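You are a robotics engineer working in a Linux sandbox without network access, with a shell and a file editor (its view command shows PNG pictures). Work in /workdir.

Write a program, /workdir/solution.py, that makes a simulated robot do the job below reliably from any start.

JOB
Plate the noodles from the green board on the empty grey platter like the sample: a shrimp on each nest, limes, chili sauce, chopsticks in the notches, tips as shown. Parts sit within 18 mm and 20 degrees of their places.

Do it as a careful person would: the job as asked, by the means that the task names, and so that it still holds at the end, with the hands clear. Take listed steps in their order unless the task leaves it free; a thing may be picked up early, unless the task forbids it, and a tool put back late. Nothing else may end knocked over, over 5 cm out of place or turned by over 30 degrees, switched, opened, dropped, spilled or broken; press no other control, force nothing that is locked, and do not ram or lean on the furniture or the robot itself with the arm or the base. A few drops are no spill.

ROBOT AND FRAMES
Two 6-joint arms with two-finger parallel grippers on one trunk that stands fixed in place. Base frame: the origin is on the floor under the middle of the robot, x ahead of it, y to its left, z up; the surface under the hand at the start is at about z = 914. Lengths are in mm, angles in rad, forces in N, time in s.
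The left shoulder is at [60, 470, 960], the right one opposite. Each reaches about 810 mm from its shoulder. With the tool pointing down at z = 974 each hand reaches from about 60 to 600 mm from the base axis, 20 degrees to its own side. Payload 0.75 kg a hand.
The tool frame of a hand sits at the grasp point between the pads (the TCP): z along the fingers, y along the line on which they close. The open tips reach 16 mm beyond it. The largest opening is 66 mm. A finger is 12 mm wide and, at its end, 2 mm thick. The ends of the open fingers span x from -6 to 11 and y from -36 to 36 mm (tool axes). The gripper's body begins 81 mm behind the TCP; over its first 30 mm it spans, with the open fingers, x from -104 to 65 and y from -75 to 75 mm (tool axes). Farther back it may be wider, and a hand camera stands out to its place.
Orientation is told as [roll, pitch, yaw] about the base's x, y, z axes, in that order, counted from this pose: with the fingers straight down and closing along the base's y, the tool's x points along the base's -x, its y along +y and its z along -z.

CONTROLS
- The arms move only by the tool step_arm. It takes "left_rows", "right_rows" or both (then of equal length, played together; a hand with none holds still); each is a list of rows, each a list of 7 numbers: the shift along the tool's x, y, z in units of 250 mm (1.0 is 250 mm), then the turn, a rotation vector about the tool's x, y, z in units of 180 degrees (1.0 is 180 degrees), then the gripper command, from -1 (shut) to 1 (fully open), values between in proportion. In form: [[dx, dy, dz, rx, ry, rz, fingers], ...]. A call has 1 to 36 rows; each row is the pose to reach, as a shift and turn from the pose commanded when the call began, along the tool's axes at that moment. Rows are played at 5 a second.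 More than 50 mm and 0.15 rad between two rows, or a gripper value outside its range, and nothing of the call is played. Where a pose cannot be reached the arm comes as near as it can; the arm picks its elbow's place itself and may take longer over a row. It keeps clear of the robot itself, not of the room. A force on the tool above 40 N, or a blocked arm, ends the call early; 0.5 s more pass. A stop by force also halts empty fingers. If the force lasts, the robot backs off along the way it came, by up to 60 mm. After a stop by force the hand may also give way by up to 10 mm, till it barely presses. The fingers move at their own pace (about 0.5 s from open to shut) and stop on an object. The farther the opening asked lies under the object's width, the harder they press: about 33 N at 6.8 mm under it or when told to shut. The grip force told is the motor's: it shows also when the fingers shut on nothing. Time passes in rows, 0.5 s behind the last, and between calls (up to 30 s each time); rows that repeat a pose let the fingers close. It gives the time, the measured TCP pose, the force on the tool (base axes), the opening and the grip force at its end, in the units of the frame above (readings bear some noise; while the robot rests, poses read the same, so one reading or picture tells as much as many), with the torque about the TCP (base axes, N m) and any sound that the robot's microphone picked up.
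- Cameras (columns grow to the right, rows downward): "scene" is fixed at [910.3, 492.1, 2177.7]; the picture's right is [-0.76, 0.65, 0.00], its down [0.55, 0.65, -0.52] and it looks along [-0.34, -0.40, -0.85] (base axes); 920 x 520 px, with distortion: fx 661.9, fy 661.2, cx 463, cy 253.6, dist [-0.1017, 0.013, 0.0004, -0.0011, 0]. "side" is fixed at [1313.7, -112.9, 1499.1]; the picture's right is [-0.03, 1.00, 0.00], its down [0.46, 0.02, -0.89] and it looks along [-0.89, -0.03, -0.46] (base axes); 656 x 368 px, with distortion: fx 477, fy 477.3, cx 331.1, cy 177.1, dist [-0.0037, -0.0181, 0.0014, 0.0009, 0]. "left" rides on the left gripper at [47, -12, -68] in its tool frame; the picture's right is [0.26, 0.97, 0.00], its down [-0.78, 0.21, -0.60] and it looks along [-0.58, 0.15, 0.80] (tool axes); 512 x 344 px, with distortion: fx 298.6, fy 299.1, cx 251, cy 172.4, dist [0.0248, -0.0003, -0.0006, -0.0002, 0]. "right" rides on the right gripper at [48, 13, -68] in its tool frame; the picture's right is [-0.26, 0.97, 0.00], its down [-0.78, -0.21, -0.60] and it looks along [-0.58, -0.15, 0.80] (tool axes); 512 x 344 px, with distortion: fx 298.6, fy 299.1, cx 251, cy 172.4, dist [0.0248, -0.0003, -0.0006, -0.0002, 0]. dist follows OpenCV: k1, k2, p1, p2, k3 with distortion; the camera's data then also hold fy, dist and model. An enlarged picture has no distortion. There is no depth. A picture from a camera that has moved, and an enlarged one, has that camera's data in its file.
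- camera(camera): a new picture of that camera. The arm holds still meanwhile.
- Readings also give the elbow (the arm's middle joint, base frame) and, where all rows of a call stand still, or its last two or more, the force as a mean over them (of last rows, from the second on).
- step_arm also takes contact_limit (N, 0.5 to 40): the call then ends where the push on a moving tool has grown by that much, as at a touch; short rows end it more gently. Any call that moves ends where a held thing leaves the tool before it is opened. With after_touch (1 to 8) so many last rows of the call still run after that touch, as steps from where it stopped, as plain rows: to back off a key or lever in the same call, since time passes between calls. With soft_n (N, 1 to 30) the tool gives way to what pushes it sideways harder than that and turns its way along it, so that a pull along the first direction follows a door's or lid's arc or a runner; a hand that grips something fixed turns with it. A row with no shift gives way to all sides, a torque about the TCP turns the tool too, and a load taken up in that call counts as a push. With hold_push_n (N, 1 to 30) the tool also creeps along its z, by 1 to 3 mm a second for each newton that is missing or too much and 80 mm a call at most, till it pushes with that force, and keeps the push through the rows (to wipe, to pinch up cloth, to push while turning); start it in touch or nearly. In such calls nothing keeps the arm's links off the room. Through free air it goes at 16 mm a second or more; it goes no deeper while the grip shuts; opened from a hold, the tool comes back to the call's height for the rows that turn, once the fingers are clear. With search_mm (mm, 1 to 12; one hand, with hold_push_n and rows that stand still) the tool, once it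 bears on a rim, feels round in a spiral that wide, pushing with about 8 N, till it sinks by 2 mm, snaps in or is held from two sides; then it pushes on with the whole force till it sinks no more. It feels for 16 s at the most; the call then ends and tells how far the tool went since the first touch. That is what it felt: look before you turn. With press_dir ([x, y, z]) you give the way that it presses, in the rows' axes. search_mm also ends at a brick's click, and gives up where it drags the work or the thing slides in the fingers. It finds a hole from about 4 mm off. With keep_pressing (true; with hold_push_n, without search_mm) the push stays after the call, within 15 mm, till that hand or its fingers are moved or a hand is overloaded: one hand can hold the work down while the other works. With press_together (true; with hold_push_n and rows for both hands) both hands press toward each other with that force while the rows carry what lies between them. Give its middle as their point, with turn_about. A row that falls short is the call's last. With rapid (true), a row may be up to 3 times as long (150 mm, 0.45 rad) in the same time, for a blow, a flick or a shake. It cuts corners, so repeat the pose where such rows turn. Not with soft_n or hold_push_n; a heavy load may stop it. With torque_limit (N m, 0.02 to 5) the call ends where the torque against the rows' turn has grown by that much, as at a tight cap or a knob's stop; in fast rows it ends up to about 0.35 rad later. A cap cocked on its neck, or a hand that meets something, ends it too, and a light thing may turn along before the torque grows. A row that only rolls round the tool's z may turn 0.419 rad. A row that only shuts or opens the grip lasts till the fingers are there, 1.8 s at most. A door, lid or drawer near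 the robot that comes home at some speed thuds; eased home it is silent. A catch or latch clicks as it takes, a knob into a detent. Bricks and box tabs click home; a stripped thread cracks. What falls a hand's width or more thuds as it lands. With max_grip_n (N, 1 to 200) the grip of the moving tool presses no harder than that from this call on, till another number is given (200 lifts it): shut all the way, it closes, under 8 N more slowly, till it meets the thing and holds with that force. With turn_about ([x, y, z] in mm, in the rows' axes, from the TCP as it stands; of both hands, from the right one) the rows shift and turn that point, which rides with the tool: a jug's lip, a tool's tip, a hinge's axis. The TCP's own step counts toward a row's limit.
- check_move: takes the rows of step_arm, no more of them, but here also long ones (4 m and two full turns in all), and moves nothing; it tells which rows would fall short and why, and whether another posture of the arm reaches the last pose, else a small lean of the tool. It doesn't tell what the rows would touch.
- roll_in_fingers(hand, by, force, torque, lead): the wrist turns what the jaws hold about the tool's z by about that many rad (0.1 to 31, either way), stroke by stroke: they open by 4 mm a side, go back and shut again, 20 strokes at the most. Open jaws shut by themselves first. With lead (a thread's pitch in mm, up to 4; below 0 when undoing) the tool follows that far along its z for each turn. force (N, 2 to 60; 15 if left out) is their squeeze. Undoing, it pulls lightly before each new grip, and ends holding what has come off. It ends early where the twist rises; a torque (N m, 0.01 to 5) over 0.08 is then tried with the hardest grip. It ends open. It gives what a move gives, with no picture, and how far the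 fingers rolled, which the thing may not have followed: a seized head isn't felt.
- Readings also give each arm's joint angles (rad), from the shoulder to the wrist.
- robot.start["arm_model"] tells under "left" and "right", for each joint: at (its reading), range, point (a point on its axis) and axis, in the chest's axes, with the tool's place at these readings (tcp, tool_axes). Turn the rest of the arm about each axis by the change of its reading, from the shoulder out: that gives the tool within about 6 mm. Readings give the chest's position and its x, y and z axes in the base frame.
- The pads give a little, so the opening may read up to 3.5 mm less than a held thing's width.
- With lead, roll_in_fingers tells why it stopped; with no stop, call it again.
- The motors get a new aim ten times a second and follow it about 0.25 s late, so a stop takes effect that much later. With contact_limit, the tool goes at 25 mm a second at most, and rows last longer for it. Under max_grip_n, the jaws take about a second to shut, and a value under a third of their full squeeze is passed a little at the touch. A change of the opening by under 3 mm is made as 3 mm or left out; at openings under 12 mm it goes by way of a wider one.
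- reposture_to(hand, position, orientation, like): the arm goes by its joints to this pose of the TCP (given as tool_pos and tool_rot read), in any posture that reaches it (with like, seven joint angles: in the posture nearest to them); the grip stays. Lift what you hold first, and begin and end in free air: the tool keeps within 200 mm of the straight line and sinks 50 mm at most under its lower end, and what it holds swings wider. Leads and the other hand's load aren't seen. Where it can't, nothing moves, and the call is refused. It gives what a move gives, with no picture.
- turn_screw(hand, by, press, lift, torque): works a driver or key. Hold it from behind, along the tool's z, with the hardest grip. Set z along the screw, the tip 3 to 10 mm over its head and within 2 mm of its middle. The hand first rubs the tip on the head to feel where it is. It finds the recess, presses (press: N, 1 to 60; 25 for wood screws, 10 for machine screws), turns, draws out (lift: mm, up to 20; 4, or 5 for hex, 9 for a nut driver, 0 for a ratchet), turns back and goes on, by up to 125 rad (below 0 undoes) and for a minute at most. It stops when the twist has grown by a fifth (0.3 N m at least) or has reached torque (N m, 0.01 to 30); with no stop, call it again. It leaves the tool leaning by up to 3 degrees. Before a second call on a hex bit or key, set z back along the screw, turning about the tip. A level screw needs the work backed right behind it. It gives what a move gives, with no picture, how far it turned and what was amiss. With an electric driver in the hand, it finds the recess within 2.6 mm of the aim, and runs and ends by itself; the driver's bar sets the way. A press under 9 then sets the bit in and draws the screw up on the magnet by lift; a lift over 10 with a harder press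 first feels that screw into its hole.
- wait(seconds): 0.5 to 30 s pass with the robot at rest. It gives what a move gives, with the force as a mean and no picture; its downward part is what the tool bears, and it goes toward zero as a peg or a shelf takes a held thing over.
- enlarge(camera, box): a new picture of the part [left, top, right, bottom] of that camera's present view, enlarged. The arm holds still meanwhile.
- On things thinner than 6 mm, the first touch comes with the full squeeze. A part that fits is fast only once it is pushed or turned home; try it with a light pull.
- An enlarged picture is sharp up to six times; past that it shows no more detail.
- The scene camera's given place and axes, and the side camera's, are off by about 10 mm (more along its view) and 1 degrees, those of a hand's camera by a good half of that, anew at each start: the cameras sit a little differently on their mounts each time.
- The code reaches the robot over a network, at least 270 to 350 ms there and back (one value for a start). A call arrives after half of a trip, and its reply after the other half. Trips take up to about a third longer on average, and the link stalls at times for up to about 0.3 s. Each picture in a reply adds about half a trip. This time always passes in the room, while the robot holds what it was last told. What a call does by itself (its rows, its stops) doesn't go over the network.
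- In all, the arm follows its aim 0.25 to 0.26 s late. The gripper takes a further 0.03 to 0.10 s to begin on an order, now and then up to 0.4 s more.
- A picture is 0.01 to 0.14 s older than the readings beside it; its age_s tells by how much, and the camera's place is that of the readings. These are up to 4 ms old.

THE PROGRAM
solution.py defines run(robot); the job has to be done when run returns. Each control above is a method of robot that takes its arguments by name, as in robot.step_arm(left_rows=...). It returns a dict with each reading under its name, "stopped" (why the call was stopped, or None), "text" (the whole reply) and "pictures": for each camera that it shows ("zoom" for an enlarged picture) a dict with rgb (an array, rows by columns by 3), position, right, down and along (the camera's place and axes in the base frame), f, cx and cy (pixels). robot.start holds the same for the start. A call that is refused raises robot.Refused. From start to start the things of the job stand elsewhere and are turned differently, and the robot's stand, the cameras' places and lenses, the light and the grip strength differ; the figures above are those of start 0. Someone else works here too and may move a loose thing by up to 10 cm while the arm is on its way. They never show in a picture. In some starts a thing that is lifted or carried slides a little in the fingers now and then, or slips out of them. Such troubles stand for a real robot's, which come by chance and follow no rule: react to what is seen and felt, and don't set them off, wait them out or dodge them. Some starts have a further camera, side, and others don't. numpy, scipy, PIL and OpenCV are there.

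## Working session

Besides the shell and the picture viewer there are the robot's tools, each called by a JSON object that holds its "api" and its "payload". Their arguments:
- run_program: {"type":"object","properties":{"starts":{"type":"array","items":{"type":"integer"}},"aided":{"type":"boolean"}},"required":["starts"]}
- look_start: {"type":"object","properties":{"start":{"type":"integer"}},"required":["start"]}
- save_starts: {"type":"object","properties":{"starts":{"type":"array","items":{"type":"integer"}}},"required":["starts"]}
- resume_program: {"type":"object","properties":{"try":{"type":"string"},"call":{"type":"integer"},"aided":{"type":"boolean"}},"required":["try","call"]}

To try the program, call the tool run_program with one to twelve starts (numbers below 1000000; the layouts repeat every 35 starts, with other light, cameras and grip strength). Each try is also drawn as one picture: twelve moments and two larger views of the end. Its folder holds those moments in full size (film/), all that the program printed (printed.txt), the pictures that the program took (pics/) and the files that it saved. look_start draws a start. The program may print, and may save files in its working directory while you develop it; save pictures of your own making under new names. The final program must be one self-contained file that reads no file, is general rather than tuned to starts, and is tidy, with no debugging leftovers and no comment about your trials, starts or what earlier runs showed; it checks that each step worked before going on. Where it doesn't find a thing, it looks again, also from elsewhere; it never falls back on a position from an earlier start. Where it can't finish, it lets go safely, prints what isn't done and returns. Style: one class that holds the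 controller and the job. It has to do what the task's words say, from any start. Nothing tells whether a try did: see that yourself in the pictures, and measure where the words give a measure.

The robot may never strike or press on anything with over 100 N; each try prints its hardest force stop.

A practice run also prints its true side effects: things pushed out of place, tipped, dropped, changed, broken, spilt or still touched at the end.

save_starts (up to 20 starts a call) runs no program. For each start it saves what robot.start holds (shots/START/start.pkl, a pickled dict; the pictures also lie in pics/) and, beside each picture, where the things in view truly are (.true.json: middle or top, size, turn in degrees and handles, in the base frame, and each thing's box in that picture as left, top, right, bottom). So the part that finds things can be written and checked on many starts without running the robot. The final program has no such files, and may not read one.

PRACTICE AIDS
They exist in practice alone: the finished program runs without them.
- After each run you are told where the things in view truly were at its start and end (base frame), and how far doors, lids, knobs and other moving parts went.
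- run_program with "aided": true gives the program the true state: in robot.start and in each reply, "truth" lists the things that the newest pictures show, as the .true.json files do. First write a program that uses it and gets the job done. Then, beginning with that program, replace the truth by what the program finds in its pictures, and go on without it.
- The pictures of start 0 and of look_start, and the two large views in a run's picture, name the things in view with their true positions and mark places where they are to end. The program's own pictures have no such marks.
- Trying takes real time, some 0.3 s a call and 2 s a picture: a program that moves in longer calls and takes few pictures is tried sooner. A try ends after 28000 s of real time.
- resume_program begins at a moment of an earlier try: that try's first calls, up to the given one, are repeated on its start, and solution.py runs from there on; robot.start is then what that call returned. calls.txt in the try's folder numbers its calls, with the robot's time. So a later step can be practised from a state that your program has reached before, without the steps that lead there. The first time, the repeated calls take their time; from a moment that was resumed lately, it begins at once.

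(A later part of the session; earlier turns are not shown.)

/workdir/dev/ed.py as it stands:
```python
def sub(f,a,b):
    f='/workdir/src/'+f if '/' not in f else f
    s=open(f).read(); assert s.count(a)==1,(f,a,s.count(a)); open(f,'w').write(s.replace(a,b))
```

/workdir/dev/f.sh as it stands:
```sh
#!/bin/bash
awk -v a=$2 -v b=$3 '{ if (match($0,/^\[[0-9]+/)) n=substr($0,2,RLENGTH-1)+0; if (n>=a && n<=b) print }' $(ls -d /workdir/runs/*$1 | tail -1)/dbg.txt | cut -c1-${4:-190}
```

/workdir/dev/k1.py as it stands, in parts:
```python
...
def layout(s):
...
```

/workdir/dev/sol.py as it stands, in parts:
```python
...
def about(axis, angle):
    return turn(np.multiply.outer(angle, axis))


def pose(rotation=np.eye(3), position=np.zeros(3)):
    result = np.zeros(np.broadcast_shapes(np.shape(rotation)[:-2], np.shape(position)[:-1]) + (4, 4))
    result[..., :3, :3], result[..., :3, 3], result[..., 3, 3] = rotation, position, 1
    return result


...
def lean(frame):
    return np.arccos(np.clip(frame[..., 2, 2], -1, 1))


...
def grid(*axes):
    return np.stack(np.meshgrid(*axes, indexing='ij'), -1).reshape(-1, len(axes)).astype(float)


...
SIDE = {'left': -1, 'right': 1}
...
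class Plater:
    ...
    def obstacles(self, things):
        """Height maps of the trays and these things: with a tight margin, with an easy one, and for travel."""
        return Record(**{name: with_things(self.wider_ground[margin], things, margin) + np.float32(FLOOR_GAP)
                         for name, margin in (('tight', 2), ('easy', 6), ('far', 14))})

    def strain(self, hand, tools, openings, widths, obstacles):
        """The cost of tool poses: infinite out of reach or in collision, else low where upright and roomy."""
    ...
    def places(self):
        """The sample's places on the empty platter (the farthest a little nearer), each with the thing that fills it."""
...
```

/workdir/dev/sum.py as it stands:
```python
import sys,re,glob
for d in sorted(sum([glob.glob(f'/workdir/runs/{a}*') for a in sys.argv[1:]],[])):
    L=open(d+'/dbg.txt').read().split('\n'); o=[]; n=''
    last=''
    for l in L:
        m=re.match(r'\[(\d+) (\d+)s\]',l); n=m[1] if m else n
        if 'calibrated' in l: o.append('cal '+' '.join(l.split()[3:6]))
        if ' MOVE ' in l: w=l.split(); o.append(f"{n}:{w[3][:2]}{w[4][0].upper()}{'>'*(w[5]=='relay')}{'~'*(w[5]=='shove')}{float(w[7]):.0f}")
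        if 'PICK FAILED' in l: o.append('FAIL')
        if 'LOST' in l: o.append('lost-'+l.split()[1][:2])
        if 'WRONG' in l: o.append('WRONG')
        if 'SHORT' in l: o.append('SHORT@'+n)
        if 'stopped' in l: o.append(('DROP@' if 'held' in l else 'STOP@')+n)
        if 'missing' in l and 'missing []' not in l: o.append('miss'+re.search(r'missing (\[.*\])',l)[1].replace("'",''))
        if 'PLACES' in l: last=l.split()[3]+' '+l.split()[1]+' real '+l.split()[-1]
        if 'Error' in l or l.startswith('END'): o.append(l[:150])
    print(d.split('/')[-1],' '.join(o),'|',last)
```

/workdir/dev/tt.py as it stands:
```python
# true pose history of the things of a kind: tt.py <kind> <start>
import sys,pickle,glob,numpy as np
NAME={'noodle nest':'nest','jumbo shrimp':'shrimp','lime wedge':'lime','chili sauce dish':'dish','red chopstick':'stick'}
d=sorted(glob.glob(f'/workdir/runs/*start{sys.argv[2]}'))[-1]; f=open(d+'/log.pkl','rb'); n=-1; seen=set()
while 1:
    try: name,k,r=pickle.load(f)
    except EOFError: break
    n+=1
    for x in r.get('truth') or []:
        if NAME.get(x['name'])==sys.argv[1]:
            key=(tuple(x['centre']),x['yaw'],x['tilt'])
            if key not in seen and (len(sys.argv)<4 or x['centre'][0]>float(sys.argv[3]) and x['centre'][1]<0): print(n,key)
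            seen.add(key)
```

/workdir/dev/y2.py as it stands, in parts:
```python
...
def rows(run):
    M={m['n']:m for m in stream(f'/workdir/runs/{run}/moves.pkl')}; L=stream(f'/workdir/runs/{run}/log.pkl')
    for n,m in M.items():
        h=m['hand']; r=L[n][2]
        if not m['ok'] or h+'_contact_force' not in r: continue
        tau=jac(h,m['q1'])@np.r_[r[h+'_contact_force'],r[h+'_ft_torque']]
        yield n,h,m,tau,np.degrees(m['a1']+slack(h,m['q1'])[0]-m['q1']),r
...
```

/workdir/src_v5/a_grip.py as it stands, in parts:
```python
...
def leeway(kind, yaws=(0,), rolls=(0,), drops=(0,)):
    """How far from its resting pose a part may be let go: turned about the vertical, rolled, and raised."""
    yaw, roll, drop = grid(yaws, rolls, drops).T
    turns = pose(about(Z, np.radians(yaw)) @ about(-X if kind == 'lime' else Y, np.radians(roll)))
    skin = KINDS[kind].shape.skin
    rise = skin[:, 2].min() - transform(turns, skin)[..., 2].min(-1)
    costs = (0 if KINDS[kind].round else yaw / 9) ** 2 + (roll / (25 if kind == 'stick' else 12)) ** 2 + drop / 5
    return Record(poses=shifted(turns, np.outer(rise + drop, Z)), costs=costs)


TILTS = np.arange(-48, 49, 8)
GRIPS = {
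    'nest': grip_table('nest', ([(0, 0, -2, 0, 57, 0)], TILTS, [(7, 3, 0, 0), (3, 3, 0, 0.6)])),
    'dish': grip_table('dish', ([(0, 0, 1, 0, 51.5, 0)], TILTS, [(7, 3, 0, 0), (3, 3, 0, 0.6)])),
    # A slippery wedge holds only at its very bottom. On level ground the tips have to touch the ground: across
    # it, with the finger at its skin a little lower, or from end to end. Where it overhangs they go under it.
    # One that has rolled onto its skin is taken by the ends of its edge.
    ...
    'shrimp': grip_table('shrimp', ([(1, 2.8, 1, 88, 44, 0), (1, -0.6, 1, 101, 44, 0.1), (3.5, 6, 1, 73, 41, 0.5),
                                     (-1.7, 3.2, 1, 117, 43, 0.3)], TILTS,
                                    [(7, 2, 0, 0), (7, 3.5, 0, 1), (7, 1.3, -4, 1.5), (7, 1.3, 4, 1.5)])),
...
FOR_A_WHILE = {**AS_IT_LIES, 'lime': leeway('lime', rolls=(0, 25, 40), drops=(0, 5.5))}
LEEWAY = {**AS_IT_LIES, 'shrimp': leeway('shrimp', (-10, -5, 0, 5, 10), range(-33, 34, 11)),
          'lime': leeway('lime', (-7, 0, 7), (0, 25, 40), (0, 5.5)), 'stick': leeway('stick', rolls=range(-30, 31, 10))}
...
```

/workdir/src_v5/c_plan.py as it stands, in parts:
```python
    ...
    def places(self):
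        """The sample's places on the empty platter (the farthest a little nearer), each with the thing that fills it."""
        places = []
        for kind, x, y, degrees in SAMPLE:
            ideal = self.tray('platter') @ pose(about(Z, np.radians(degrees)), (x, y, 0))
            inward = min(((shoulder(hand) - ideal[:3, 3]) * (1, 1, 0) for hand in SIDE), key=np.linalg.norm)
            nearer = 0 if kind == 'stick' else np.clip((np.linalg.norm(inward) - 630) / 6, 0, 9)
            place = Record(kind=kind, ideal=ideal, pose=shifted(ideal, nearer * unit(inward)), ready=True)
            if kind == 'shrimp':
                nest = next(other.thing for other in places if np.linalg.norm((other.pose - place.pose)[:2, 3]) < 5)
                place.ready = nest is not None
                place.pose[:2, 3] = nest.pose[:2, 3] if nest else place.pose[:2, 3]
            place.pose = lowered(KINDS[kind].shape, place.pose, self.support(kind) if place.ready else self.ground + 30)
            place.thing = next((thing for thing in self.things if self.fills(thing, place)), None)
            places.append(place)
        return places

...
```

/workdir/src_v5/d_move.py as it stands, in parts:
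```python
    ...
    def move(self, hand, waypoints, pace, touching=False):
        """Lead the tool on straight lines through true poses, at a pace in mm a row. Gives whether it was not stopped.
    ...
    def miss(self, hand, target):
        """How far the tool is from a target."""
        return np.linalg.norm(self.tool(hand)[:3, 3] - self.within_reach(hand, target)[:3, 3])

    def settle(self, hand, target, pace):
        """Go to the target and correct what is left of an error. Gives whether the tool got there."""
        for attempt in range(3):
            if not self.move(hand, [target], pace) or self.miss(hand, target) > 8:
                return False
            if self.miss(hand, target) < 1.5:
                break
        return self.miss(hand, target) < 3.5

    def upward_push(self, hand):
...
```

```bash
cd /workdir/dev; export OMP_NUM_THREADS=1; ./f.sh 321 58 96 | grep -v 'see \|grip w' | cut -c1-150; echo ....; ./f.sh 321 284 312 | grep -v 'grip w'| cut -c1-150; echo ....;  ./f.sh 329 362 376 | cut -c1-150
```

```text
        upd shrimp [629.7 412.  925.1] by 4.4/8 m0.86 e0.35 err [-0.5  2.8 -0.9] yaw 17 tilt 21/22
[58 171s] PLACES ----------- missing [] real 228s
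[58 171s] MOVE nest right final cost 4.7 [465.1 105.4 939. ] lean 0 -> [ 632.7 -106.1  935. ] err [-1.4 -0.2  0. ] yaw 0 tilt 0/0
[60 186s]    move r 36 to [447.9  75.5 982.5] err [-2.3  1.2 -0.4] 0.2 up 0.2 w 66.0 0.2   
        upd nest [467.3 106.9 939. ] by 2.7/0 m0.83 e0.88 err [0.8 1.4 0. ] yaw 0 tilt 0/0
[62 188s]    move r 8 to [452.7  81.5 976.4] err [ 1.1 -1.4 -1.5] 0.4 up -1.6 w 66.0 0.0   
[63 190s]    move r 6 to [464.2 101.5 948.8] err [ 1.6 -0.6 -2.7] 0.4 up -1.3 w 66.0 0.1   
[64 191s]    move r 6 to [464.2 101.5 948.8] err [ 1.1 -0.9 -2.3] 0.3 up 0.4 w 66.0 0.1   
[65 192s]    move r 6 to [464.2 101.5 948.8] err [ 0.5 -0.4  3.7] 0.1 up -1.6 w 66.0 0.1   
[66 194s]    fingers 66.0 -> 66.0 0.2 
[67 196s]    move r 10 to [448.9  73.3 992.9] err [-1.  -0.1 -1.6] 0.1 up 0.1 w 66.0 0.1   
[67 196s] PICK FAILED
[68 204s]    move r 42 to [ 250. -700. 1140.] err [-3.6 -1.   1.9] 0.1 up 0.1 w 66.0 0.1   
[70 204s] PLACES ----------- missing [] real 260s
[70 204s] MOVE nest right final cost 5.8 [467.3 106.9 939. ] lean 0 -> [ 632.7 -106.2  935. ] err [0.8 1.4 0. ] yaw 0 tilt 0/0
[72 218s]    move r 36 to [433.9  82.5 981.9] err [-0.3  2.   0.8] 0.5 up 1.2 w 66.0 0.1   
        upd nest [465.7 105.3 939. ] by 2.1/0 m0.90 e1.00 err [-0.7 -0.2 -0. ] yaw 0 tilt 0/0
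[74 220s]    move r 8 to [438.6  85.4 972.7] err [ 1.1 -0.8 -1.6] 0.3 up -0.9 w 66.0 0.0   
[75 222s]    move r 6 to [457.2  99.1 945.1] err [-1.8 -0.4 -3.2] 0.5 up -2.0 w 66.0 0.0   
[76 224s]    move r 6 to [457.2  99.1 945.1] err [-1.1  0.1 -3.2] 0.4 up -1.7 w 66.0 0.1   
[77 224s]    move r 6 to [457.2  99.1 945.1] err [0.5 1.  6.6] 0.5 up -1.3 w 66.0 0.0   
[78 226s]    fingers 66.0 -> 66.0 0.0 
[79 228s]    move r 10 to [431.7  80.8 990.2] err [-0.5  0.2 -2.4] 0.3 up 0.5 w 66.0 0.0   
[79 228s] PICK FAILED
[81 244s]    move r 42 to [ 250. -700. 1140.] err [-0.7  1.7  1.5] 0.6 up -0.3 w 66.0 0.1   
[83 244s] PLACES ----------- missing [] real 303s
[83 244s] MOVE nest right final cost 5.7 [465.8 105.3 939. ] lean 0 -> [ 632.6 -106.2  935. ] err [-0.7 -0.2 -0. ] yaw 0 tilt 0/0
[85 260s]    move r 36 to [448.7  75.4 982.5] err [-2.1 -0.2 -1.6] 0.3 up 0.6 w 66.0 0.1   
        upd nest [467.1 106.9 939. ] by 2.1/0 m0.83 e0.93 err [0.6 1.4 0. ] yaw 0 tilt 0/0
[87 262s]    move r 8 to [452.5  81.5 976.4] err [ 0.6 -0.3 -1.2] 0.2 up -1.0 w 66.0 0.1   
[88 264s]    move r 6 to [464.  101.6 948.8] err [ 0.2 -1.3 -1.1] 0.3 up -1.1 w 66.0 0.0   
[89 265s]    move r 6 to [464.  101.6 948.8] err [ 0.3 -0.1 -0.7] 0.3 up -0.4 w 66.0 0.1   
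[90 268s]    fingers 0.0 -> 53.7 3.9 
[91 269s]    move r 3 to [464.8 102.3 956.4] err [-0.9 -0.3 -2.7] 0.3 up -2.2 w 53.7 3.2   
[92 270s]    fingers 0.0 -> 53.7 3.6 
[93 275s]    move r 24 to [ 629.3 -110.2  957.4] err [ 2.  -4.2 -3. ] 0.5 up 1.8 w 53.7 4.3   
[94 275s]   held nest shift(tool) [-0.  -0.   0.3] turn [ 0. -0. -0.] m0.82 e0.89 err [2.2 0.7 1.1] yaw 0 tilt 0/0
[95 276s]    move r 6 to [ 628.9 -111.   950.6] err [-1.7 -0.1 -2.4] 0.4 up 0.2 w 53.7 3.9   
[96 277s]    move r 6 to [ 628.9 -111.   950.6] err [-1.6 -1.4 -2.8] 0.4 up -1.0 w 53.7 4.3   
....
[284 718s]    move l 8 to [666.2 455.8 964.2] err [-0.2  1.1 -2.8] 0.2 up -1.5 w 53.7 0.0   
[285 720s]    move l 6 to [676.5 439.7 933.7] err [0.6 4.  2.8] 0.3 up 1.9 w 53.2 0.0   
[286 721s]    move l 6 to [676.5 439.7 933.7] err [1.3 3.1 3.1] 0.5 up -1.3 w 53.7 0.1   
[287 722s]    move l 6 to [676.5 439.7 933.7] err [ 1.2 -0.5  2.7] 0.8 up 10.5 w 53.7 0.3   
[288 724s]    fingers 0.0 -> 41.8 4.0 
[289 726s]    move l 3 to [677.5 439.5 945.5] err [ 1.3 -2.1  4.9] 0.5 up -2.2 w 41.1 4.5   
[290 728s]    fingers 0.0 -> 41.1 4.0 
[291 734s]    move l 24 to [436.  -61.8 956.5] err [155.5 175.1  24.7] 3.3 up 1.4 w 22.4 0.1 stopped in row 20 (left hand): the held thing left the to
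[292 735s]    fingers 0.0 -> 9.7 0.2 
[293 736s]    fingers 0.0 -> 0.0 19.4 
[294 738s]    fingers 52.8 -> 53.0 0.0 
[295 740s]    move l 10 to [ 577.5  136.1 1023.1] err [-0.1  1.3 13.7] 1.8 up 0.0 w 53.0 0.2   
[296 746s]    move l 42 to [ 250.  700. 1140.] err [-2.8 -1.2  1.3] 0.2 up -0.5 w 53.0 0.1   
[297 746s]   see scene p9 b8 
        NEW shrimp [617.  138.7 928.6] m0.94 e0.64 err [ 0.9  0.1 -0.4] yaw -1 tilt 37/39
[298 746s]   see scene p9 b10 
[298 746s] PLACES xxx-xx----- missing [] real 908s
[298 746s] MOVE shrimp left shove cost 20.4 [617.1 138.7 928.6] lean 41 -> [649.6 179.8 934.3] err [ 0.9  0.1 -0.4] yaw 3 tilt 41/39
[299 760s]    move l 36 to [594.9 161.1 984.9] err [-2.5 -6.2  2.8] 0.5 up -0.8 w 53.0 0.0   
[300 762s]    move l 36 to [594.9 161.1 984.9] err [-0.7 -1.6  0.4] 0.4 up 1.1 w 53.0 0.1   
[301 762s]   see left b10 
        upd shrimp [617.2 138.3 928.6] by 0.0/0 m0.73 e0.43 err [ 0.9 -0.1 -0.4] yaw 3 tilt 41/39
[302 764s]    move l 8 to [599.4 156.6 974.7] err [-0.8  0.2  1.9] 0.4 up -0.2 w 53.0 0.1   
[303 766s]    move l 6 to [612.9 143.1 944.2] err [-0.3  0.8  0.1] 0.3 up -0.4 w 53.0 0.2   
[304 771s]    move l 5 to [649.6 179.8 934.3] err [-2.2 -1.5  0.8] 0.3 up 0.1 w 53.0 0.0   
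[305 772s]    move l 5 to [645.5 175.8 937.1] err [ 1.4  0.4 -1.8] 0.2 up -0.4 w 53.0 0.1   
[306 773s]    fingers 54.5 -> 53.0 0.1 
[307 775s]    move l 10 to [627.6 193.9 978. ] err [0.9 0.6 0.2] 0.2 up 0.8 w 53.0 0.1   
[308 781s]    move l 42 to [ 250.  700. 1140.] err [ 0.5 -1.4  1.5] 0.2 up 0.5 w 53.0 0.0   
[309 781s]   see scene p9 b10 
[310 781s]   see scene p9 b10 
[311 781s]   see scene p9 b10 
[312 781s]   see scene p9 b10 
        NEW shrimp [638.2 149.6 921.6] m0.84 e0.57 err [2.  0.1 0.6] yaw 2 tilt 0/0
[312 781s] PLACES xxx-xx----- missing [] real 967s
[312 781s] MOVE shrimp left relay cost 6.8 [638.2 149.6 921.6] lean 0 -> [420.  -90.  927.6] err [2.  0.1 0.6] yaw 2 tilt 0/0
....
[362 937s]    fingers 0.0 -> 49.3 10.8 
[363 942s]    move l 24 to [464.9 -57.8 954.1] err [-0.4 -0.2  3.2] 0.2 up 0.9 w 49.3 10.8   
[364 942s]   held dish shift(tool) [-0.1  0.  -0.2] turn [-0. -0.  0.] m0.85 e0.91 err [ 0.5  0.7 -1.4] yaw 0 tilt 0/1
[364 942s]   see left p0 WRONG
[365 942s]   see scene p9 b10 
[366 944s]    move l 6 to [464.9 -57.7 945.8] err [ 0.   1.1 -4.4] 0.4 up -0.3 w 49.3 10.1   
[367 946s]    move l 6 to [464.9 -57.7 945.8] err [-0.1  1.3 -1.1] 0.3 up -2.1 w 49.3 9.9   
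[368 947s]    move l 6 to [464.9 -57.7 945.8] err [-0.2 -0.  -2.3] 0.4 up -1.5 w 49.3 10.1   
[369 948s]    move l 3 to [464.9 -57.7 938.8] err [-0.  -0.4  0.1] 0.4 up 1.2 w 49.3 10.5   
[370 949s]    fingers 60.3 -> 60.2 0.0 
[371 952s]    move l 10 to [449.9 -36.2 981.6] err [-0.9 -0.9  0. ] 0.3 up -0.2 w 60.2 0.3   
[372 952s]   see left p8 
        upd dish [464.8 -59.2 931. ] by 1.1/0 m0.93 e0.98 err [ 0.8 -0.1 -0. ] yaw 0 tilt 0/0
[373 960s]    move l 42 to [ 250.  700. 1140.] err [-0.4  0.   2.7] 0.4 up -0.1 w 60.2 0.0   
[374 960s]   see scene p9 b10 
[375 960s]   see scene b10 
[375 960s] PLACES xxxxxxxxx-- missing [] real 1136s
[375 960s] MOVE stick left final cost 2.6 [383.8 358.6 942. ] lean 0 -> [ 385.5 -120.5  931. ] err [ 0.4 -0.4  0. ] yaw 0 tilt 0/0
[375 960s]   grip w7.4 tilt 32 at [381.1 378.3 952.4]
[376 970s]    move l 36 to [377.8 403.5 993.1] err [-0.3  0.2  1.1] 0.4 up 1.3 w 20.7 0.1   
```

```bash
cd /workdir/dev; export OMP_NUM_THREADS=1; cat ed.py; python - <<'E'
from ed import sub
sub('a_grip.py','''    """How far from its resting pose a part may be let go: turned about the vertical, rolled, and raised."""
    yaw, roll, drop = grid(yaws, rolls, drops).T
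    turns = pose(about(Z, np.radians(yaw)) @ about(-X if kind == 'lime' else Y, np.radians(roll)))
''','''    """How far from its resting pose a part may be let go: turned about the vertical, rolled, and raised.

    A rolled shrimp slides back as it falls level and, if it lands on its head, swings round. That is allowed for.
    """
    yaw, roll, drop = grid(yaws, rolls, drops).T
    slide, swing = (kind == 'shrimp') * np.array([roll / 10, np.maximum(roll, 0) / 4.5])
    turns = pose(about(Z, np.radians(yaw - swing)) @ about(-X if kind == 'lime' else Y, np.radians(roll)), np.outer(slide, X))
''')
sub('a_grip.py',"else yaw / 9) ** 2","else yaw / 7) ** 2")
sub('a_grip.py',"(-1.7, 3.2, 1, 117, 43, 0.3)], TILTS,","(-1.7, 3.2, 1, 117, 43, 0.3), (-1.6, 2, 1, 126, 43.5, 0.7)], TILTS,")
sub('a_grip.py',"leeway('shrimp', (-10, -5, 0, 5, 10), range(-33, 34, 11))","leeway('shrimp', np.linspace(-10, 10, 7), range(-33, 34, 11))")
sub('d_move.py','''        for attempt in range(3):
            if not self.move(hand, [target], pace) or self.miss(hand, target) > 8:
                return False
            if self.miss(hand, target) < 1.5:
                break
        return self.miss(hand, target) < 3.5
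''','''        for tolerance in (1.5, 1.5, 2.5, 3.5, 3.5):
            if not self.move(hand, [target], pace) or self.miss(hand, target) > 8:
                break
            if self.miss(hand, target) < tolerance:
                return True
        return False
''')
E
./mk.sh; cat > k5.py <<'E'
from k1 import *
for s in map(int,sys.argv[1:]):
    P=layout(s); P.things=[]
    for p in P.places()[:3]: P.things.append(Record(kind='nest',pose=p.pose))
    ob=P.obstacles(P.things); G=GRIPS['shrimp']; L=LEEWAY['shrimp']; rows=grid(np.linspace(-10,10,7),range(-33,34,11)); o=[]
    for pl in P.places()[3:6]:
        b=[]
        for h in SIDE:
            tools=(pl.pose@L.poses)[:,None]@G.tools; c=P.strain(h,tools,G.openings,G.widths,ob)+G.costs+L.costs[:,None]
            i,j=np.unravel_index(c.argmin(),c.shape); b.append((c.min(),f'{h[0]} c{c.min():.1f} yaw {rows[i,0]:.0f} roll {rows[i,1]:.0f} w{G.widths[j]} t{180-np.degrees(lean(tools[i,j])):.0f} n{np.isfinite(c).sum()}'))
        o.append(min(b)[1])
    print(s,' | '.join(o))
E
python k5.py 6 14 16 26 33 18 9 10
```

```text
def sub(f,a,b):
    f='/workdir/src/'+f if '/' not in f else f
    s=open(f).read(); assert s.count(a)==1,(f,a,s.count(a)); open(f,'w').write(s.replace(a,b))
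6 r c0.5 yaw 0 roll 0 w44.0 t8 n3343 | r c2.1 yaw 0 roll 0 w43.5 t40 n695 | r c4.8 yaw 7 roll 0 w43.5 t48 n94
14 r c0.3 yaw 0 roll 0 w44.0 t8 n3548 | r c2.0 yaw 3 roll 0 w43.5 t32 n759 | r c4.6 yaw 7 roll 0 w43.5 t48 n104
16 r c0.9 yaw 0 roll 0 w43.0 t24 n2260 | r c2.8 yaw 3 roll 0 w43.5 t40 n404 | r c8.1 yaw 7 roll 11 w43.5 t55 n23
26 r c0.8 yaw 0 roll 0 w41.0 t16 n2614 | r c2.7 yaw 3 roll 0 w43.5 t40 n449 | r c6.7 yaw 3 roll 11 w43.5 t55 n32
33 r c0.3 yaw 0 roll 0 w44.0 t16 n2766 | l c1.7 yaw 0 roll 0 w44.0 t40 n717 | l c3.0 yaw 0 roll 0 w44.0 t48 n117
18 r c0.4 yaw 0 roll 0 w44.0 t16 n1854 | r c0.2 yaw 0 roll 0 w44.0 t8 n2796 | r c0.1 yaw 0 roll 0 w44.0 t8 n3011
9 r c0.9 yaw 0 roll 0 w44.0 t32 n888 | r c0.5 yaw 0 roll 0 w44.0 t24 n1889 | r c0.2 yaw 0 roll 0 w44.0 t16 n2559
10 r c0.3 yaw 0 roll 0 w44.0 t16 n2436 | r c0.0 yaw 0 roll 0 w44.0 t0 n4651 | r c0.0 yaw 0 roll 0 w44.0 t0 n5318
```

```bash
cd /workdir/dev; export OMP_NUM_THREADS=1; python - <<'E'
from ed import sub
sub('c_plan.py','''                place.pose[:2, 3] = nest.pose[:2, 3] if nest else place.pose[:2, 3]
''','''                if nest:
                    place.pose[:2, 3] = np.clip(place.pose[:2, 3], nest.pose[:2, 3] - 2.5, nest.pose[:2, 3] + 2.5)
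''')
E
./mk.sh; (python k1.py 6 16 > /tmp/a.txt &  python k1.py 14 26 > /tmp/b.txt; wait); cat /tmp/a.txt /tmp/b.txt
```

```text
import 1.1099846363067627 {'nest': 52, 'dish': 52, 'lime': 372, 'shrimp': 520, 'stick': 936}
6 11 19 28s neL>7[0,0] shL>9[0,0,w44] shR7[40,47,w44] shL>6[0,0,w44] liL>11[16,16,w52] liR9[41,41,w22] liL>6[33,33,w22] liR2[25,25,w22]
16 11 18 26s neL>7[0,0] shL>13[0,0,w44] shR10[48,55,w44] shL>7[0,0,w44] liL>12[8,8,w22] liR11[49,49,w22] liL5[48,48,w52]
import 1.2252440452575684 {'nest': 52, 'dish': 52, 'lime': 372, 'shrimp': 520, 'stick': 936}
14 11 19 31s neL>6[0,0] shL>9[0,0,w44] shR7[48,48,w44] shL>6[0,0,w44] liL>10[8,8,w52] liR10[41,41,w22] liL>6[3,16,w23] liR2[25,25,w22]
26 11 15 21s neL>7[0,0] shL>11[24,24,w44] shR8[40,47,w44] shL6[48,48,w44] liL5[12,48,w52] liL4[32,32,w52]
```

{"api": "run_program", "payload": {"starts": [356,366,364,376,401,411,391,361], "aided": true}}

```text
start 356: the program ran to its end; ended at 1075 s after 433 calls; force stops 0; side effects: none; picture: runs/027_start356/film.png
truly, at the start (base frame, mm): oblong platter middle [521.0, -97.0, 923.0], turned -166.0 degrees; noodle nest middle [590.0, 333.0, 939.0], turned -97.0 degrees; noodle nest middle [579.0, 246.0, 939.0], turned -97.0 degrees; noodle nest middle [360.0, 281.0, 935.0], turned -92.0 degrees; jumbo shrimp middle [631.0, 408.0, 926.0], turned 172.0 degrees; jumbo shrimp middle [504.0, 273.0, 931.0], turned -27.0 degrees; jumbo shrimp middle [495.0, 199.0, 931.0], turned 43.0 degrees; lime wedge middle [595.0, 92.0, 934.0], turned -15.0 degrees; lime wedge middle [582.0, 179.0, 934.0], turned -152.0 degrees; chili sauce dish middle [390.0, 71.0, 932.0], turned 9.0 degrees; red chopstick middle [449.0, 280.0, 942.0], turned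 173.0 degrees; red chopstick middle [413.0, 284.0, 942.0], turned 173.0 degrees; garnish board middle [499.0, 238.0, 926.0], turned -97.0 degrees
truly, at the end (base frame, mm): oblong platter middle [521.0, -98.0, 923.0], turned -166.0 degrees; noodle nest middle [498.0, -141.0, 935.0], turned 161.0 degrees; noodle nest middle [633.0, -109.0, 935.0], turned -156.0 degrees; noodle nest middle [569.0, -122.0, 935.0], turned -6.0 degrees; jumbo shrimp middle [498.0, -140.0, 957.0], turned -146.0 degrees; jumbo shrimp middle [637.0, -109.0, 957.0], turned -141.0 degrees; jumbo shrimp middle [569.0, -124.0, 957.0], turned -141.0 degrees; lime wedge middle [548.0, -48.0, 930.0], turned -166.0 degrees; lime wedge middle [614.0, -33.0, 930.0], turned -173.0 degrees; chili sauce dish middle [472.0, -68.0, 931.0], turned 52.0 degrees; red chopstick middle [390.0, -128.0, 931.0], turned -166.0 degrees; red chopstick middle [413.0, -113.0, 931.0], turned -166.0 degrees; sample dish middle [451.0, -451.0, 966.0], turned -90.0 degrees
empty: []

start 366: the program ran to its end; ended at 963 s after 393 calls; force stops 0; side effects: none; picture: runs/027_start366/film.png
truly, at the start (base frame, mm): oblong platter middle [526.0, -71.0, 923.0], turned -165.0 degrees; noodle nest middle [457.0, 483.0, 935.0], turned -115.0 degrees; noodle nest middle [562.0, 340.0, 939.0], turned -76.0 degrees; noodle nest middle [547.0, 175.0, 939.0], turned -2.0 degrees; jumbo shrimp middle [457.0, 406.0, 931.0], turned -88.0 degrees; jumbo shrimp middle [471.0, 246.0, 931.0], turned 6.0 degrees; jumbo shrimp middle [579.0, 257.0, 931.0], turned 116.0 degrees; lime wedge middle [536.0, 403.0, 934.0], turned -176.0 degrees; lime wedge middle [464.0, 172.0, 934.0], turned 2.0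 degrees; chili sauce dish middle [373.0, 169.0, 935.0], turned -155.0 degrees; red chopstick middle [405.0, 329.0, 942.0], turned -178.0 degrees; red chopstick middle [369.0, 328.0, 942.0], turned -178.0 degrees; garnish board middle [461.0, 296.0, 926.0], turned -88.0 degrees; sample dish middle [542.0, -409.0, 966.0], turned -79.0 degrees
truly, at the end (base frame, mm): oblong platter middle [526.0, -71.0, 923.0], turned -165.0 degrees; noodle nest middle [505.0, -113.0, 935.0], turned 70.0 degrees; noodle nest middle [639.0, -83.0, 935.0], turned -121.0 degrees; noodle nest middle [574.0, -96.0, 935.0], turned -23.0 degrees; jumbo shrimp middle [639.0, -79.0, 957.0], turned -143.0 degrees; jumbo shrimp middle [571.0, -95.0, 957.0], turned -144.0 degrees; jumbo shrimp middle [505.0, -114.0, 957.0], turned -145.0 degrees; lime wedge middle [617.0, 3.0, 930.0], turned -159.0 degrees; lime wedge middle [551.0, -24.0, 930.0], turned -164.0 degrees; chili sauce dish middle [476.0, -41.0, 931.0], turned -162.0 degrees; red chopstick middle [397.0, -102.0, 931.0], turned -165.0 degrees; red chopstick middle [421.0, -95.0, 931.0], turned -165.0 degrees
empty: []

start 364: the program ran to its end; ended at 1041 s after 414 calls; force stops 0; side effects: none; picture: runs/027_start364/film.png
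truly, at the start (base frame, mm): oblong platter middle [513.0, -92.0, 923.0], turned -165.0 degrees; noodle nest middle [521.0, 464.0, 939.0], turned -57.0 degrees; noodle nest middle [571.0, 378.0, 937.0], turned -3.0 degrees; noodle nest middle [568.0, 276.0, 939.0], turned 180.0 degrees; jumbo shrimp middle [430.0, 436.0, 931.0], turned -83.0 degrees; jumbo shrimp middle [463.0, 274.0, 931.0], turned 80.0 degrees; jumbo shrimp middle [463.0, 194.0, 931.0], turned 81.0 degrees; lime wedge middle [529.0, 170.0, 934.0], turned -57.0 degrees; lime wedge middle [317.0, 211.0, 931.0], turned 3.0 degrees; chili sauce dish middle [373.0, 132.0, 931.0], turned -147.0 degrees; red chopstick middle [385.0, 355.0, 942.0], turned -173.0 degrees; red chopstick middle [349.0, 351.0, 942.0], turned -173.0 degrees; garnish board middle [444.0, 327.0, 926.0], turned -83.0 degrees
truly, at the end (base frame, mm): oblong platter middle [513.0, -92.0, 923.0], turned -165.0 degrees; noodle nest middle [623.0, -101.0, 935.0], turned -125.0 degrees; noodle nest middle [492.0, -134.0, 935.0], turned -107.0 degrees; noodle nest middle [563.0, -116.0, 935.0], turned 134.0 degrees; jumbo shrimp middle [627.0, -101.0, 957.0], turned -142.0 degrees; jumbo shrimp middle [563.0, -116.0, 957.0], turned -144.0 degrees; jumbo shrimp middle [494.0, -135.0, 957.0], turned -146.0 degrees; lime wedge middle [603.0, -28.0, 930.0], turned -171.0 degrees; lime wedge middle [538.0, -42.0, 930.0], turned -163.0 degrees; chili sauce dish middle [462.0, -62.0, 931.0], turned -130.0 degrees; red chopstick middle [409.0, -117.0, 931.0], turned -164.0 degrees; red chopstick middle [384.0, -127.0, 931.0], turned -165.0 degrees; sample dish middle [461.0, -482.0, 966.0], turned -92.0 degrees
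empty: []

start 376: the program ran to its end; ended at 862 s after 358 calls; force stops 0; side effects: none; picture: runs/027_start376/film.png
truly, at the start (base frame, mm): oblong platter middle [502.0, -53.0, 923.0], turned -164.0 degrees; noodle nest middle [630.0, 485.0, 939.0], turned -58.0 degrees; noodle nest middle [573.0, 356.0, 939.0], turned -95.0 degrees; noodle nest middle [623.0, 263.0, 936.0], turned -14.0 degrees; jumbo shrimp middle [511.0, 521.0, 927.0], turned 70.0 degrees; jumbo shrimp middle [605.0, 167.0, 921.0], turned -157.0 degrees; jumbo shrimp middle [498.0, 284.0, 931.0], turned -173.0 degrees; lime wedge middle [542.0, 201.0, 934.0], turned -159.0 degrees; lime wedge middle [352.0, 308.0, 929.0], turned -85.0 degrees; chili sauce dish middle [364.0, 222.0, 935.0], turned 138.0 degrees; red chopstick middle [442.0, 385.0, 942.0], turned 175.0 degrees; red chopstick middle [406.0, 388.0, 942.0], turned 175.0 degrees; garnish board middle [494.0, 345.0, 926.0], turned -95.0 degrees; sample dish middle [549.0, -416.0, 966.0], turned -93.0 degrees
truly, at the end (base frame, mm): oblong platter middle [502.0, -53.0, 923.0], turned -164.0 degrees; noodle nest middle [551.0, -76.0, 935.0], turned -123.0 degrees; noodle nest middle [615.0, -61.0, 935.0], turned -162.0 degrees; noodle nest middle [481.0, -97.0, 935.0], turned -61.0 degrees; jumbo shrimp middle [479.0, -96.0, 957.0], turned -143.0 degrees; jumbo shrimp middle [553.0, -77.0, 957.0], turned -148.0 degrees; jumbo shrimp middle [612.0, -65.0, 957.0], turned -142.0 degrees; lime wedge middle [590.0, 24.0, 930.0], turned -162.0 degrees; lime wedge middle [527.0, 1.0, 930.0], turned -163.0 degrees; chili sauce dish middle [451.0, -26.0, 931.0], turned 118.0 degrees; red chopstick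 middle [373.0, -89.0, 931.0], turned -164.0 degrees; red chopstick middle [396.0, -81.0, 931.0], turned -164.0 degrees
empty: []

start 401: the program ran to its end; ended at 1002 s after 406 calls; force stops 0; side effects: none; picture: runs/027_start401/film.png
truly, at the start (base frame, mm): oblong platter middle [526.0, -71.0, 923.0], turned -165.0 degrees; noodle nest middle [457.0, 482.0, 935.0], turned -115.0 degrees; noodle nest middle [562.0, 340.0, 939.0], turned -76.0 degrees; noodle nest middle [547.0, 175.0, 939.0], turned -2.0 degrees; jumbo shrimp middle [457.0, 406.0, 931.0], turned -88.0 degrees; jumbo shrimp middle [471.0, 246.0, 931.0], turned 6.0 degrees; jumbo shrimp middle [579.0, 257.0, 931.0], turned 116.0 degrees; lime wedge middle [536.0, 403.0, 934.0], turned -176.0 degrees; lime wedge middle [464.0, 172.0, 934.0], turned 2.0 degrees; chili sauce dish middle [373.0, 169.0, 935.0], turned -155.0 degrees; red chopstick middle [405.0, 329.0, 942.0], turned -178.0 degrees; red chopstick middle [369.0, 328.0, 942.0], turned -178.0 degrees
truly, at the end (base frame, mm): oblong platter middle [526.0, -71.0, 923.0], turned -165.0 degrees; noodle nest middle [504.0, -114.0, 935.0], turned 82.0 degrees; noodle nest middle [639.0, -81.0, 935.0], turned -120.0 degrees; noodle nest middle [573.0, -98.0, 935.0], turned -23.0 degrees; jumbo shrimp middle [626.0, -70.0, 957.0], turned -136.0 degrees; jumbo shrimp middle [575.0, -96.0, 957.0], turned -140.0 degrees; jumbo shrimp middle [506.0, -115.0, 957.0], turned -145.0 degrees; lime wedge middle [551.0, -27.0, 930.0], turned -164.0 degrees; lime wedge middle [619.0, -7.0, 930.0], turned -172.0 degrees; chili sauce dish middle [476.0, -43.0, 931.0], turned -164.0 degrees; red chopstick middle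 [396.0, -106.0, 931.0], turned -165.0 degrees; red chopstick middle [421.0, -98.0, 931.0], turned -165.0 degrees
empty: ['shrimp']

start 411: the program ran to its end; ended at 1045 s after 425 calls; force stops 0; side effects: none; picture: runs/027_start411/film.png
truly, at the start (base frame, mm): oblong platter middle [502.0, -53.0, 923.0], turned -164.0 degrees; noodle nest middle [630.0, 485.0, 939.0], turned -58.0 degrees; noodle nest middle [573.0, 356.0, 939.0], turned -95.0 degrees; noodle nest middle [623.0, 263.0, 936.0], turned -14.0 degrees; jumbo shrimp middle [511.0, 521.0, 927.0], turned 70.0 degrees; jumbo shrimp middle [605.0, 167.0, 921.0], turned -157.0 degrees; jumbo shrimp middle [498.0, 284.0, 931.0], turned -173.0 degrees; lime wedge middle [542.0, 201.0, 934.0], turned -159.0 degrees; lime wedge middle [352.0, 308.0, 929.0], turned -85.0 degrees; chili sauce dish middle [364.0, 222.0, 935.0], turned 138.0 degrees; red chopstick middle [442.0, 385.0, 942.0], turned 175.0 degrees; red chopstick middle [406.0, 388.0, 942.0], turned 175.0 degrees; sample dish middle [549.0, -416.0, 966.0], turned -93.0 degrees
truly, at the end (base frame, mm): oblong platter middle [502.0, -53.0, 923.0], turned -164.0 degrees; noodle nest middle [482.0, -97.0, 935.0], turned -123.0 degrees; noodle nest middle [615.0, -63.0, 935.0], turned -139.0 degrees; noodle nest middle [548.0, -73.0, 935.0], turned -46.0 degrees; jumbo shrimp middle [484.0, -97.0, 957.0], turned -142.0 degrees; jumbo shrimp middle [552.0, -76.0, 957.0], turned -139.0 degrees; jumbo shrimp middle [616.0, -56.0, 957.0], turned -143.0 degrees; lime wedge middle [590.0, 25.0, 930.0], turned -164.0 degrees; lime wedge middle [525.0, -7.0, 930.0], turned -158.0 degrees; chili sauce dish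 middle [451.0, -25.0, 931.0], turned 118.0 degrees; red chopstick middle [372.0, -90.0, 931.0], turned -164.0 degrees; red chopstick middle [398.0, -83.0, 931.0], turned -163.0 degrees
empty: []

start 391: the program ran to its end; ended at 1063 s after 425 calls; force stops 0; side effects: none; picture: runs/027_start391/film.png
truly, at the start (base frame, mm): oblong platter middle [521.0, -97.0, 923.0], turned -166.0 degrees; noodle nest middle [590.0, 333.0, 939.0], turned -97.0 degrees; noodle nest middle [579.0, 246.0, 939.0], turned -97.0 degrees; noodle nest middle [360.0, 281.0, 935.0], turned -92.0 degrees; jumbo shrimp middle [631.0, 408.0, 926.0], turned 172.0 degrees; jumbo shrimp middle [504.0, 273.0, 931.0], turned -27.0 degrees; jumbo shrimp middle [495.0, 199.0, 931.0], turned 43.0 degrees; lime wedge middle [595.0, 92.0, 934.0], turned -15.0 degrees; lime wedge middle [582.0, 179.0, 934.0], turned -152.0 degrees; chili sauce dish middle [390.0, 71.0, 932.0], turned 9.0 degrees; red chopstick middle [449.0, 280.0, 942.0], turned 173.0 degrees; red chopstick middle [413.0, 284.0, 942.0], turned 173.0 degrees; garnish board middle [499.0, 238.0, 926.0], turned -97.0 degrees
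truly, at the end (base frame, mm): oblong platter middle [521.0, -98.0, 923.0], turned -166.0 degrees; noodle nest middle [570.0, -121.0, 935.0], turned -142.0 degrees; noodle nest middle [633.0, -109.0, 935.0], turned 157.0 degrees; noodle nest middle [499.0, -139.0, 935.0], turned -29.0 degrees; jumbo shrimp middle [500.0, -141.0, 957.0], turned -145.0 degrees; jumbo shrimp middle [634.0, -108.0, 957.0], turned -147.0 degrees; jumbo shrimp middle [570.0, -122.0, 957.0], turned -142.0 degrees; lime wedge middle [548.0, -48.0, 930.0], turned -163.0 degrees; lime wedge middle [612.0, -34.0, 930.0], turned -170.0 degrees; chili sauce dish middle [472.0, -68.0, 931.0], turned 26.0 degrees; red chopstick middle [391.0, -128.0, 931.0], turned -166.0 degrees; red chopstick middle [416.0, -121.0, 931.0], turned -166.0 degrees; sample dish middle [451.0, -451.0, 966.0], turned -90.0 degrees
empty: []

start 361: the program ran to its end; ended at 1050 s after 416 calls; force stops 0; side effects: none; picture: runs/027_start361/film.png
truly, at the start (base frame, mm): oblong platter middle [454.0, -148.0, 923.0], turned 5.0 degrees; noodle nest middle [574.0, 316.0, 939.0], turned 38.0 degrees; noodle nest middle [555.0, 207.0, 939.0], turned 170.0 degrees; noodle nest middle [525.0, 130.0, 939.0], turned -92.0 degrees; jumbo shrimp middle [435.0, 167.0, 931.0], turned 2.0 degrees; jumbo shrimp middle [450.0, 238.0, 931.0], turned -22.0 degrees; jumbo shrimp middle [332.0, 72.0, 931.0], turned -76.0 degrees; lime wedge middle [389.0, 75.0, 934.0], turned 92.0 degrees; lime wedge middle [547.0, 13.0, 930.0], turned 112.0 degrees; chili sauce dish middle [458.0, 21.0, 932.0], turned -91.0 degrees; red chopstick middle [395.0, 239.0, 942.0], turned 178.0 degrees; red chopstick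 middle [359.0, 240.0, 942.0], turned 178.0 degrees; garnish board middle [449.0, 203.0, 926.0], turned -92.0 degrees
truly, at the end (base frame, mm): oblong platter middle [454.0, -148.0, 923.0], turned 5.0 degrees; noodle nest middle [408.0, -116.0, 935.0], turned 7.0 degrees; noodle nest middle [481.0, -112.0, 935.0], turned 131.0 degrees; noodle nest middle [334.0, -123.0, 935.0], turned -87.0 degrees; jumbo shrimp middle [336.0, -124.0, 957.0], turned 23.0 degrees; jumbo shrimp middle [410.0, -116.0, 957.0], turned 27.0 degrees; jumbo shrimp middle [483.0, -111.0, 957.0], turned 28.0 degrees; lime wedge middle [348.0, -199.0, 930.0], turned 5.0 degrees; lime wedge middle [418.0, -194.0, 930.0], turned 5.0 degrees; chili sauce dish middle [499.0, -185.0, 931.0], turned 66.0 degrees; red chopstick middle [562.0, -142.0, 931.0], turned 5.0 degrees; red chopstick middle [589.0, -138.0, 931.0], turned 5.0 degrees; sample dish middle [441.0, -563.0, 966.0], turned -88.0 degrees
empty: []
```

```bash
cd /workdir/dev; export OMP_NUM_THREADS=1; python sum.py 027; python tt.py shrimp 401 600
```

```text
027_start356 cal True vote -2.7 41:neL>7 59:neR4 82:neL>4 104:neR1 125:neL>4 lost-ne FAIL 130:neL>4 147:neR0 165:shL>9 186:shR8 206:shL>6 224:shR4 245:shL>7 265:shR0 283:liL>11 306:liR8 331:liL>6 352:liR2 375:diR1 393:stL3 413:stL3 END [] | xxxxxxxxxxx 1072s] real 1254s
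027_start361 cal True vote 2.0 40:neL>3 61:neR0 79:neL2 lost-di 100:neL>3 119:neR0 137:shR1 156:shL>3 178:shR0 196:shL>4 217:shR0 237:liR1 262:liL~12 276:liL>6 298:liR0 318:diR0 338:stL>5 358:stR1 377:stL>4 399:stR1 END [] | xxxxxxxxxxx 1047s] real 1192s
027_start364 cal True vote -2.3 41:neL>7 61:neR4 82:neL>4 102:neR1 122:neL>3 140:neR0 158:shL>10 175:shR7 194:shL>6 212:shR3 235:shL>3 255:shR1 274:liL>10 294:liR8 314:liL>6 334:liR2 359:diL1 376:stL3 395:stL3 END [] | xxxxxxxxxxx 1038s] real 1214s
027_start366 cal True vote -3.3 39:neL>7 56:neR5 78:neL>4 98:neR2 116:neL>3 136:neR0 157:shL>13 177:shR10 198:shL>7 216:shR4 236:shL>4 255:shR1 273:liL8 294:liL>6 315:liR3 WRONG 338:diL2 355:stL2 375:stL2 END [] | xxxxxxxxxxx 960s] real 1140s
027_start376 cal True vote -2.8 40:neL>7 60:neR4 81:neL>4 100:neR1 120:neL2 140:shL>11 160:shR8 180:shL6 198:shL>6 lost-sh FAIL 205:shL>4 226:shR1 244:liL5 268:liL~7 280:liL4 300:diL1 320:stL2 339:stL2 END [] | xxxxxxxxxxx 859s] real 1022s
027_start391 cal True vote -3.2 42:neL>7 61:neR3 82:neL>4 101:neR1 119:neL>4 139:neR0 159:shL>10 178:shR8 198:shL>6 217:shR4 241:shL>4 260:shR1 281:liL>11 301:liR8 323:liL>6 WRONG 345:liR2 370:diR1 388:stL3 406:stL3 END [] | xxxxxxxxxxx 1059s] real 1222s
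027_start401 cal True vote -3.4 40:neL>7 59:neR5 82:neL>4 100:neR2 123:neL>3 141:neR0 159:shL>13 177:shR10 DROP@186 193:shL>8 WRONG 213:shR5 232:shL>4 251:shR1 273:liL>12 295:liR11 321:liL5 342:diL2 360:stL2 380:stL2 END ['shrimp'] | xxxxx-xxxxx 984s] real 1158s
027_start411 cal True vote -3.5 43:neL>7 64:neR4 85:neL4 106:neL>3 124:neR0 143:shL>12 162:shR9 184:shL>7 lost-li 204:shR>21 227:shR9 247:shL5 269:shL>5 289:shR1 308:liL5 329:liL~9 342:liL4 364:diL1 383:stL2 404:stL1 END [] | xxxxxxxxxxx 1041s] real 1211s
186 ((626.0, -70.0, 957.0), -136.0, 0)
```

```bash
cd /workdir/dev; export OMP_NUM_THREADS=1; ./f.sh 401 176 194 | cut -c1-185; ./f.sh 401 195 410 | grep 'shrimp \[6[0-9][0-9]\.*[0-9]* *-' | cut -c1-150;  echo ...; ./f.sh 411 198 228 | grep -v 'see \|move ' | cut -c1-170
```

```text
[176 455s]   see scene p10 b10 
[177 455s]   see scene p6 b10 
[177 455s] PLACES xxx-------- missing [] real 557s
[177 455s] MOVE shrimp right final cost 10.3 [405.4  75.3 921.6] lean 0 -> [640.4 -80.7 957.6] err [0.9 0.9 0.6] yaw -6 tilt 0/0
[177 455s]   grip w43.5 tilt 48 at [403.3  74.6 934. ]
[179 471s]    move r 36 to [370.1  61.6 966.1] err [-0.4 -2.8  1.9] 0.6 up -0.1 w 54.5 0.1   
[180 471s]   see right p9 b10 
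        upd shrimp [405.4  74.9 921.6] by 0.0/0 m0.86 e0.33 err [0.8 0.9 0.6] yaw -6 tilt 0/0
[180 471s]   grip w43.5 tilt 48 at [403.3  74.2 934. ]
[181 474s]    move r 8 to [378.4  64.5 958.1] err [ 1.  -2.2  2. ] 0.6 up 0.0 w 54.5 0.1   
[182 476s]    move r 6 to [403.3  74.2 934. ] err [-0.3  0.9 -0. ] 0.5 up -0.7 w 54.5 0.1   
[183 478s]    fingers 0.0 -> 41.5 3.9 
[184 480s]    move r 3 to [403.7  76.  943.8] err [0.4 2.6 0.6] 0.6 up -0.3 w 41.5 3.0   
[185 481s]    fingers 0.0 -> 41.5 3.0 
[186 486s]    move r 24 to [635.5 -83.4 986.7] err [-1.4 -1.3  0.6] 0.8 up 0.8 w 23.8 0.0 stopped in row 19 (right hand): the held thing left the tool; the comm  
[187 487s]    fingers 0.0 -> 0.0 0.2 
[188 489s]    fingers 0.0 -> 0.0 0.1 
[189 490s]    fingers 52.5 -> 52.2 0.1 
[190 492s]    move r 10 to [ 593.4  -79.1 1010.7] err [-0.4 -0.4 13.7] 1.6 up -1.6 w 52.2 0.0   
[191 500s]    move r 42 to [ 250. -700. 1140.] err [-2.1  1.4  4.6] 0.5 up -1.0 w 52.2 0.0   
[192 500s]   see scene p10 b10 
        NEW shrimp [627.4 -69.7 957.6] m0.87 e0.60 err [ 1.2 -0.6  0.6] yaw -8 tilt 0/0
[193 500s]   see scene p6 b10 
[193 500s] PLACES xxx-------- missing [] real 604s
[193 500s] MOVE shrimp left relay cost 7.8 [470.1 248.7 931.6] lean 0 -> [405.   45.  921.6] err [0.1 2.5 0.6] yaw 1 tilt 0/0
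[193 500s]   grip w44.0 tilt 0 at [471.  248.8 942. ]
[194 516s]    move l 36 to [471.  248.8 990. ] err [-4.2 -1.9 -1.4] 0.4 up -0.2 w 56.0 0.0   
...
[199 500s]    fingers 52.9 -> 52.9 0.0 
        upd shrimp [419.5 -45.5 927.6] by 1.5/15 m1.01 e0.81 err [ 0.7 -0.8  0.6] yaw -2 tilt 0/0
        upd shrimp [613.9 -55.9 957.6] by 5.3/8 m0.81 e0.63 err [3.2 2.4 0.6] yaw 2 tilt 0/0
        LOST lime [539.6 203.3 934.4] m-0.66 err [-15.4 -84.3   0.4] yaw 24 tilt 0/0
        NEW lime [555.1 288.2 934.4] m0.97 e0.92 err [0.3 0.6 0.4] yaw -1 tilt 0/0
[204 510s] PLACES xxx-------- missing [] real 635s
[204 510s] MOVE shrimp right relay cost 20.7 [613.9 -55.9 957.6] lean 0 -> [405.   90.  921.6] err [3.2 2.3 0.6] yaw 2 tilt 0/0
[204 510s]   grip w43.5 tilt 48 at [611.7 -56.3 969.8]
        upd shrimp [608.6 -58.1 957.6] by 6.0/0 m0.71 e0.54 err [-2.5  0.1  0.6] yaw 2 tilt 0/0
[207 528s]   grip w43.5 tilt 48 at [606.3 -57.9 968.5]
[212 537s]    fingers 0.0 -> 43.6 4.4 
[214 540s]    fingers 0.0 -> 43.6 3.9 
[216 544s]   held shrimp shift(tool) [-0.4 -0.9  2.1] turn [0.  0.7 0.2] m0.89 e0.37 err [-1.7 -1.5 -1.2] yaw 3 tilt 1/0
[221 551s]    fingers 54.6 -> 54.1 0.0 
        upd shrimp [406.4  89.4 921.6] by 0.0/0 m0.91 e0.41 err [-1.2 -1.1  0.6] yaw 2 tilt 0/0
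        upd shrimp [410.2  93.4 921.6] by 5.7/1 m0.94 e0.57 err [2.6 2.9 0.6] yaw 2 tilt 0/0
[227 564s] PLACES xxx-------- missing [] real 692s
[227 564s] MOVE shrimp right final cost 9.1 [410.2  93.5 921.6] lean 0 -> [614.5 -60.4 957.6] err [2.5 2.9 0.6] yaw 2 tilt 0/0
[227 564s]   grip w43.5 tilt 40 at [409.2  93.1 934.8]
```

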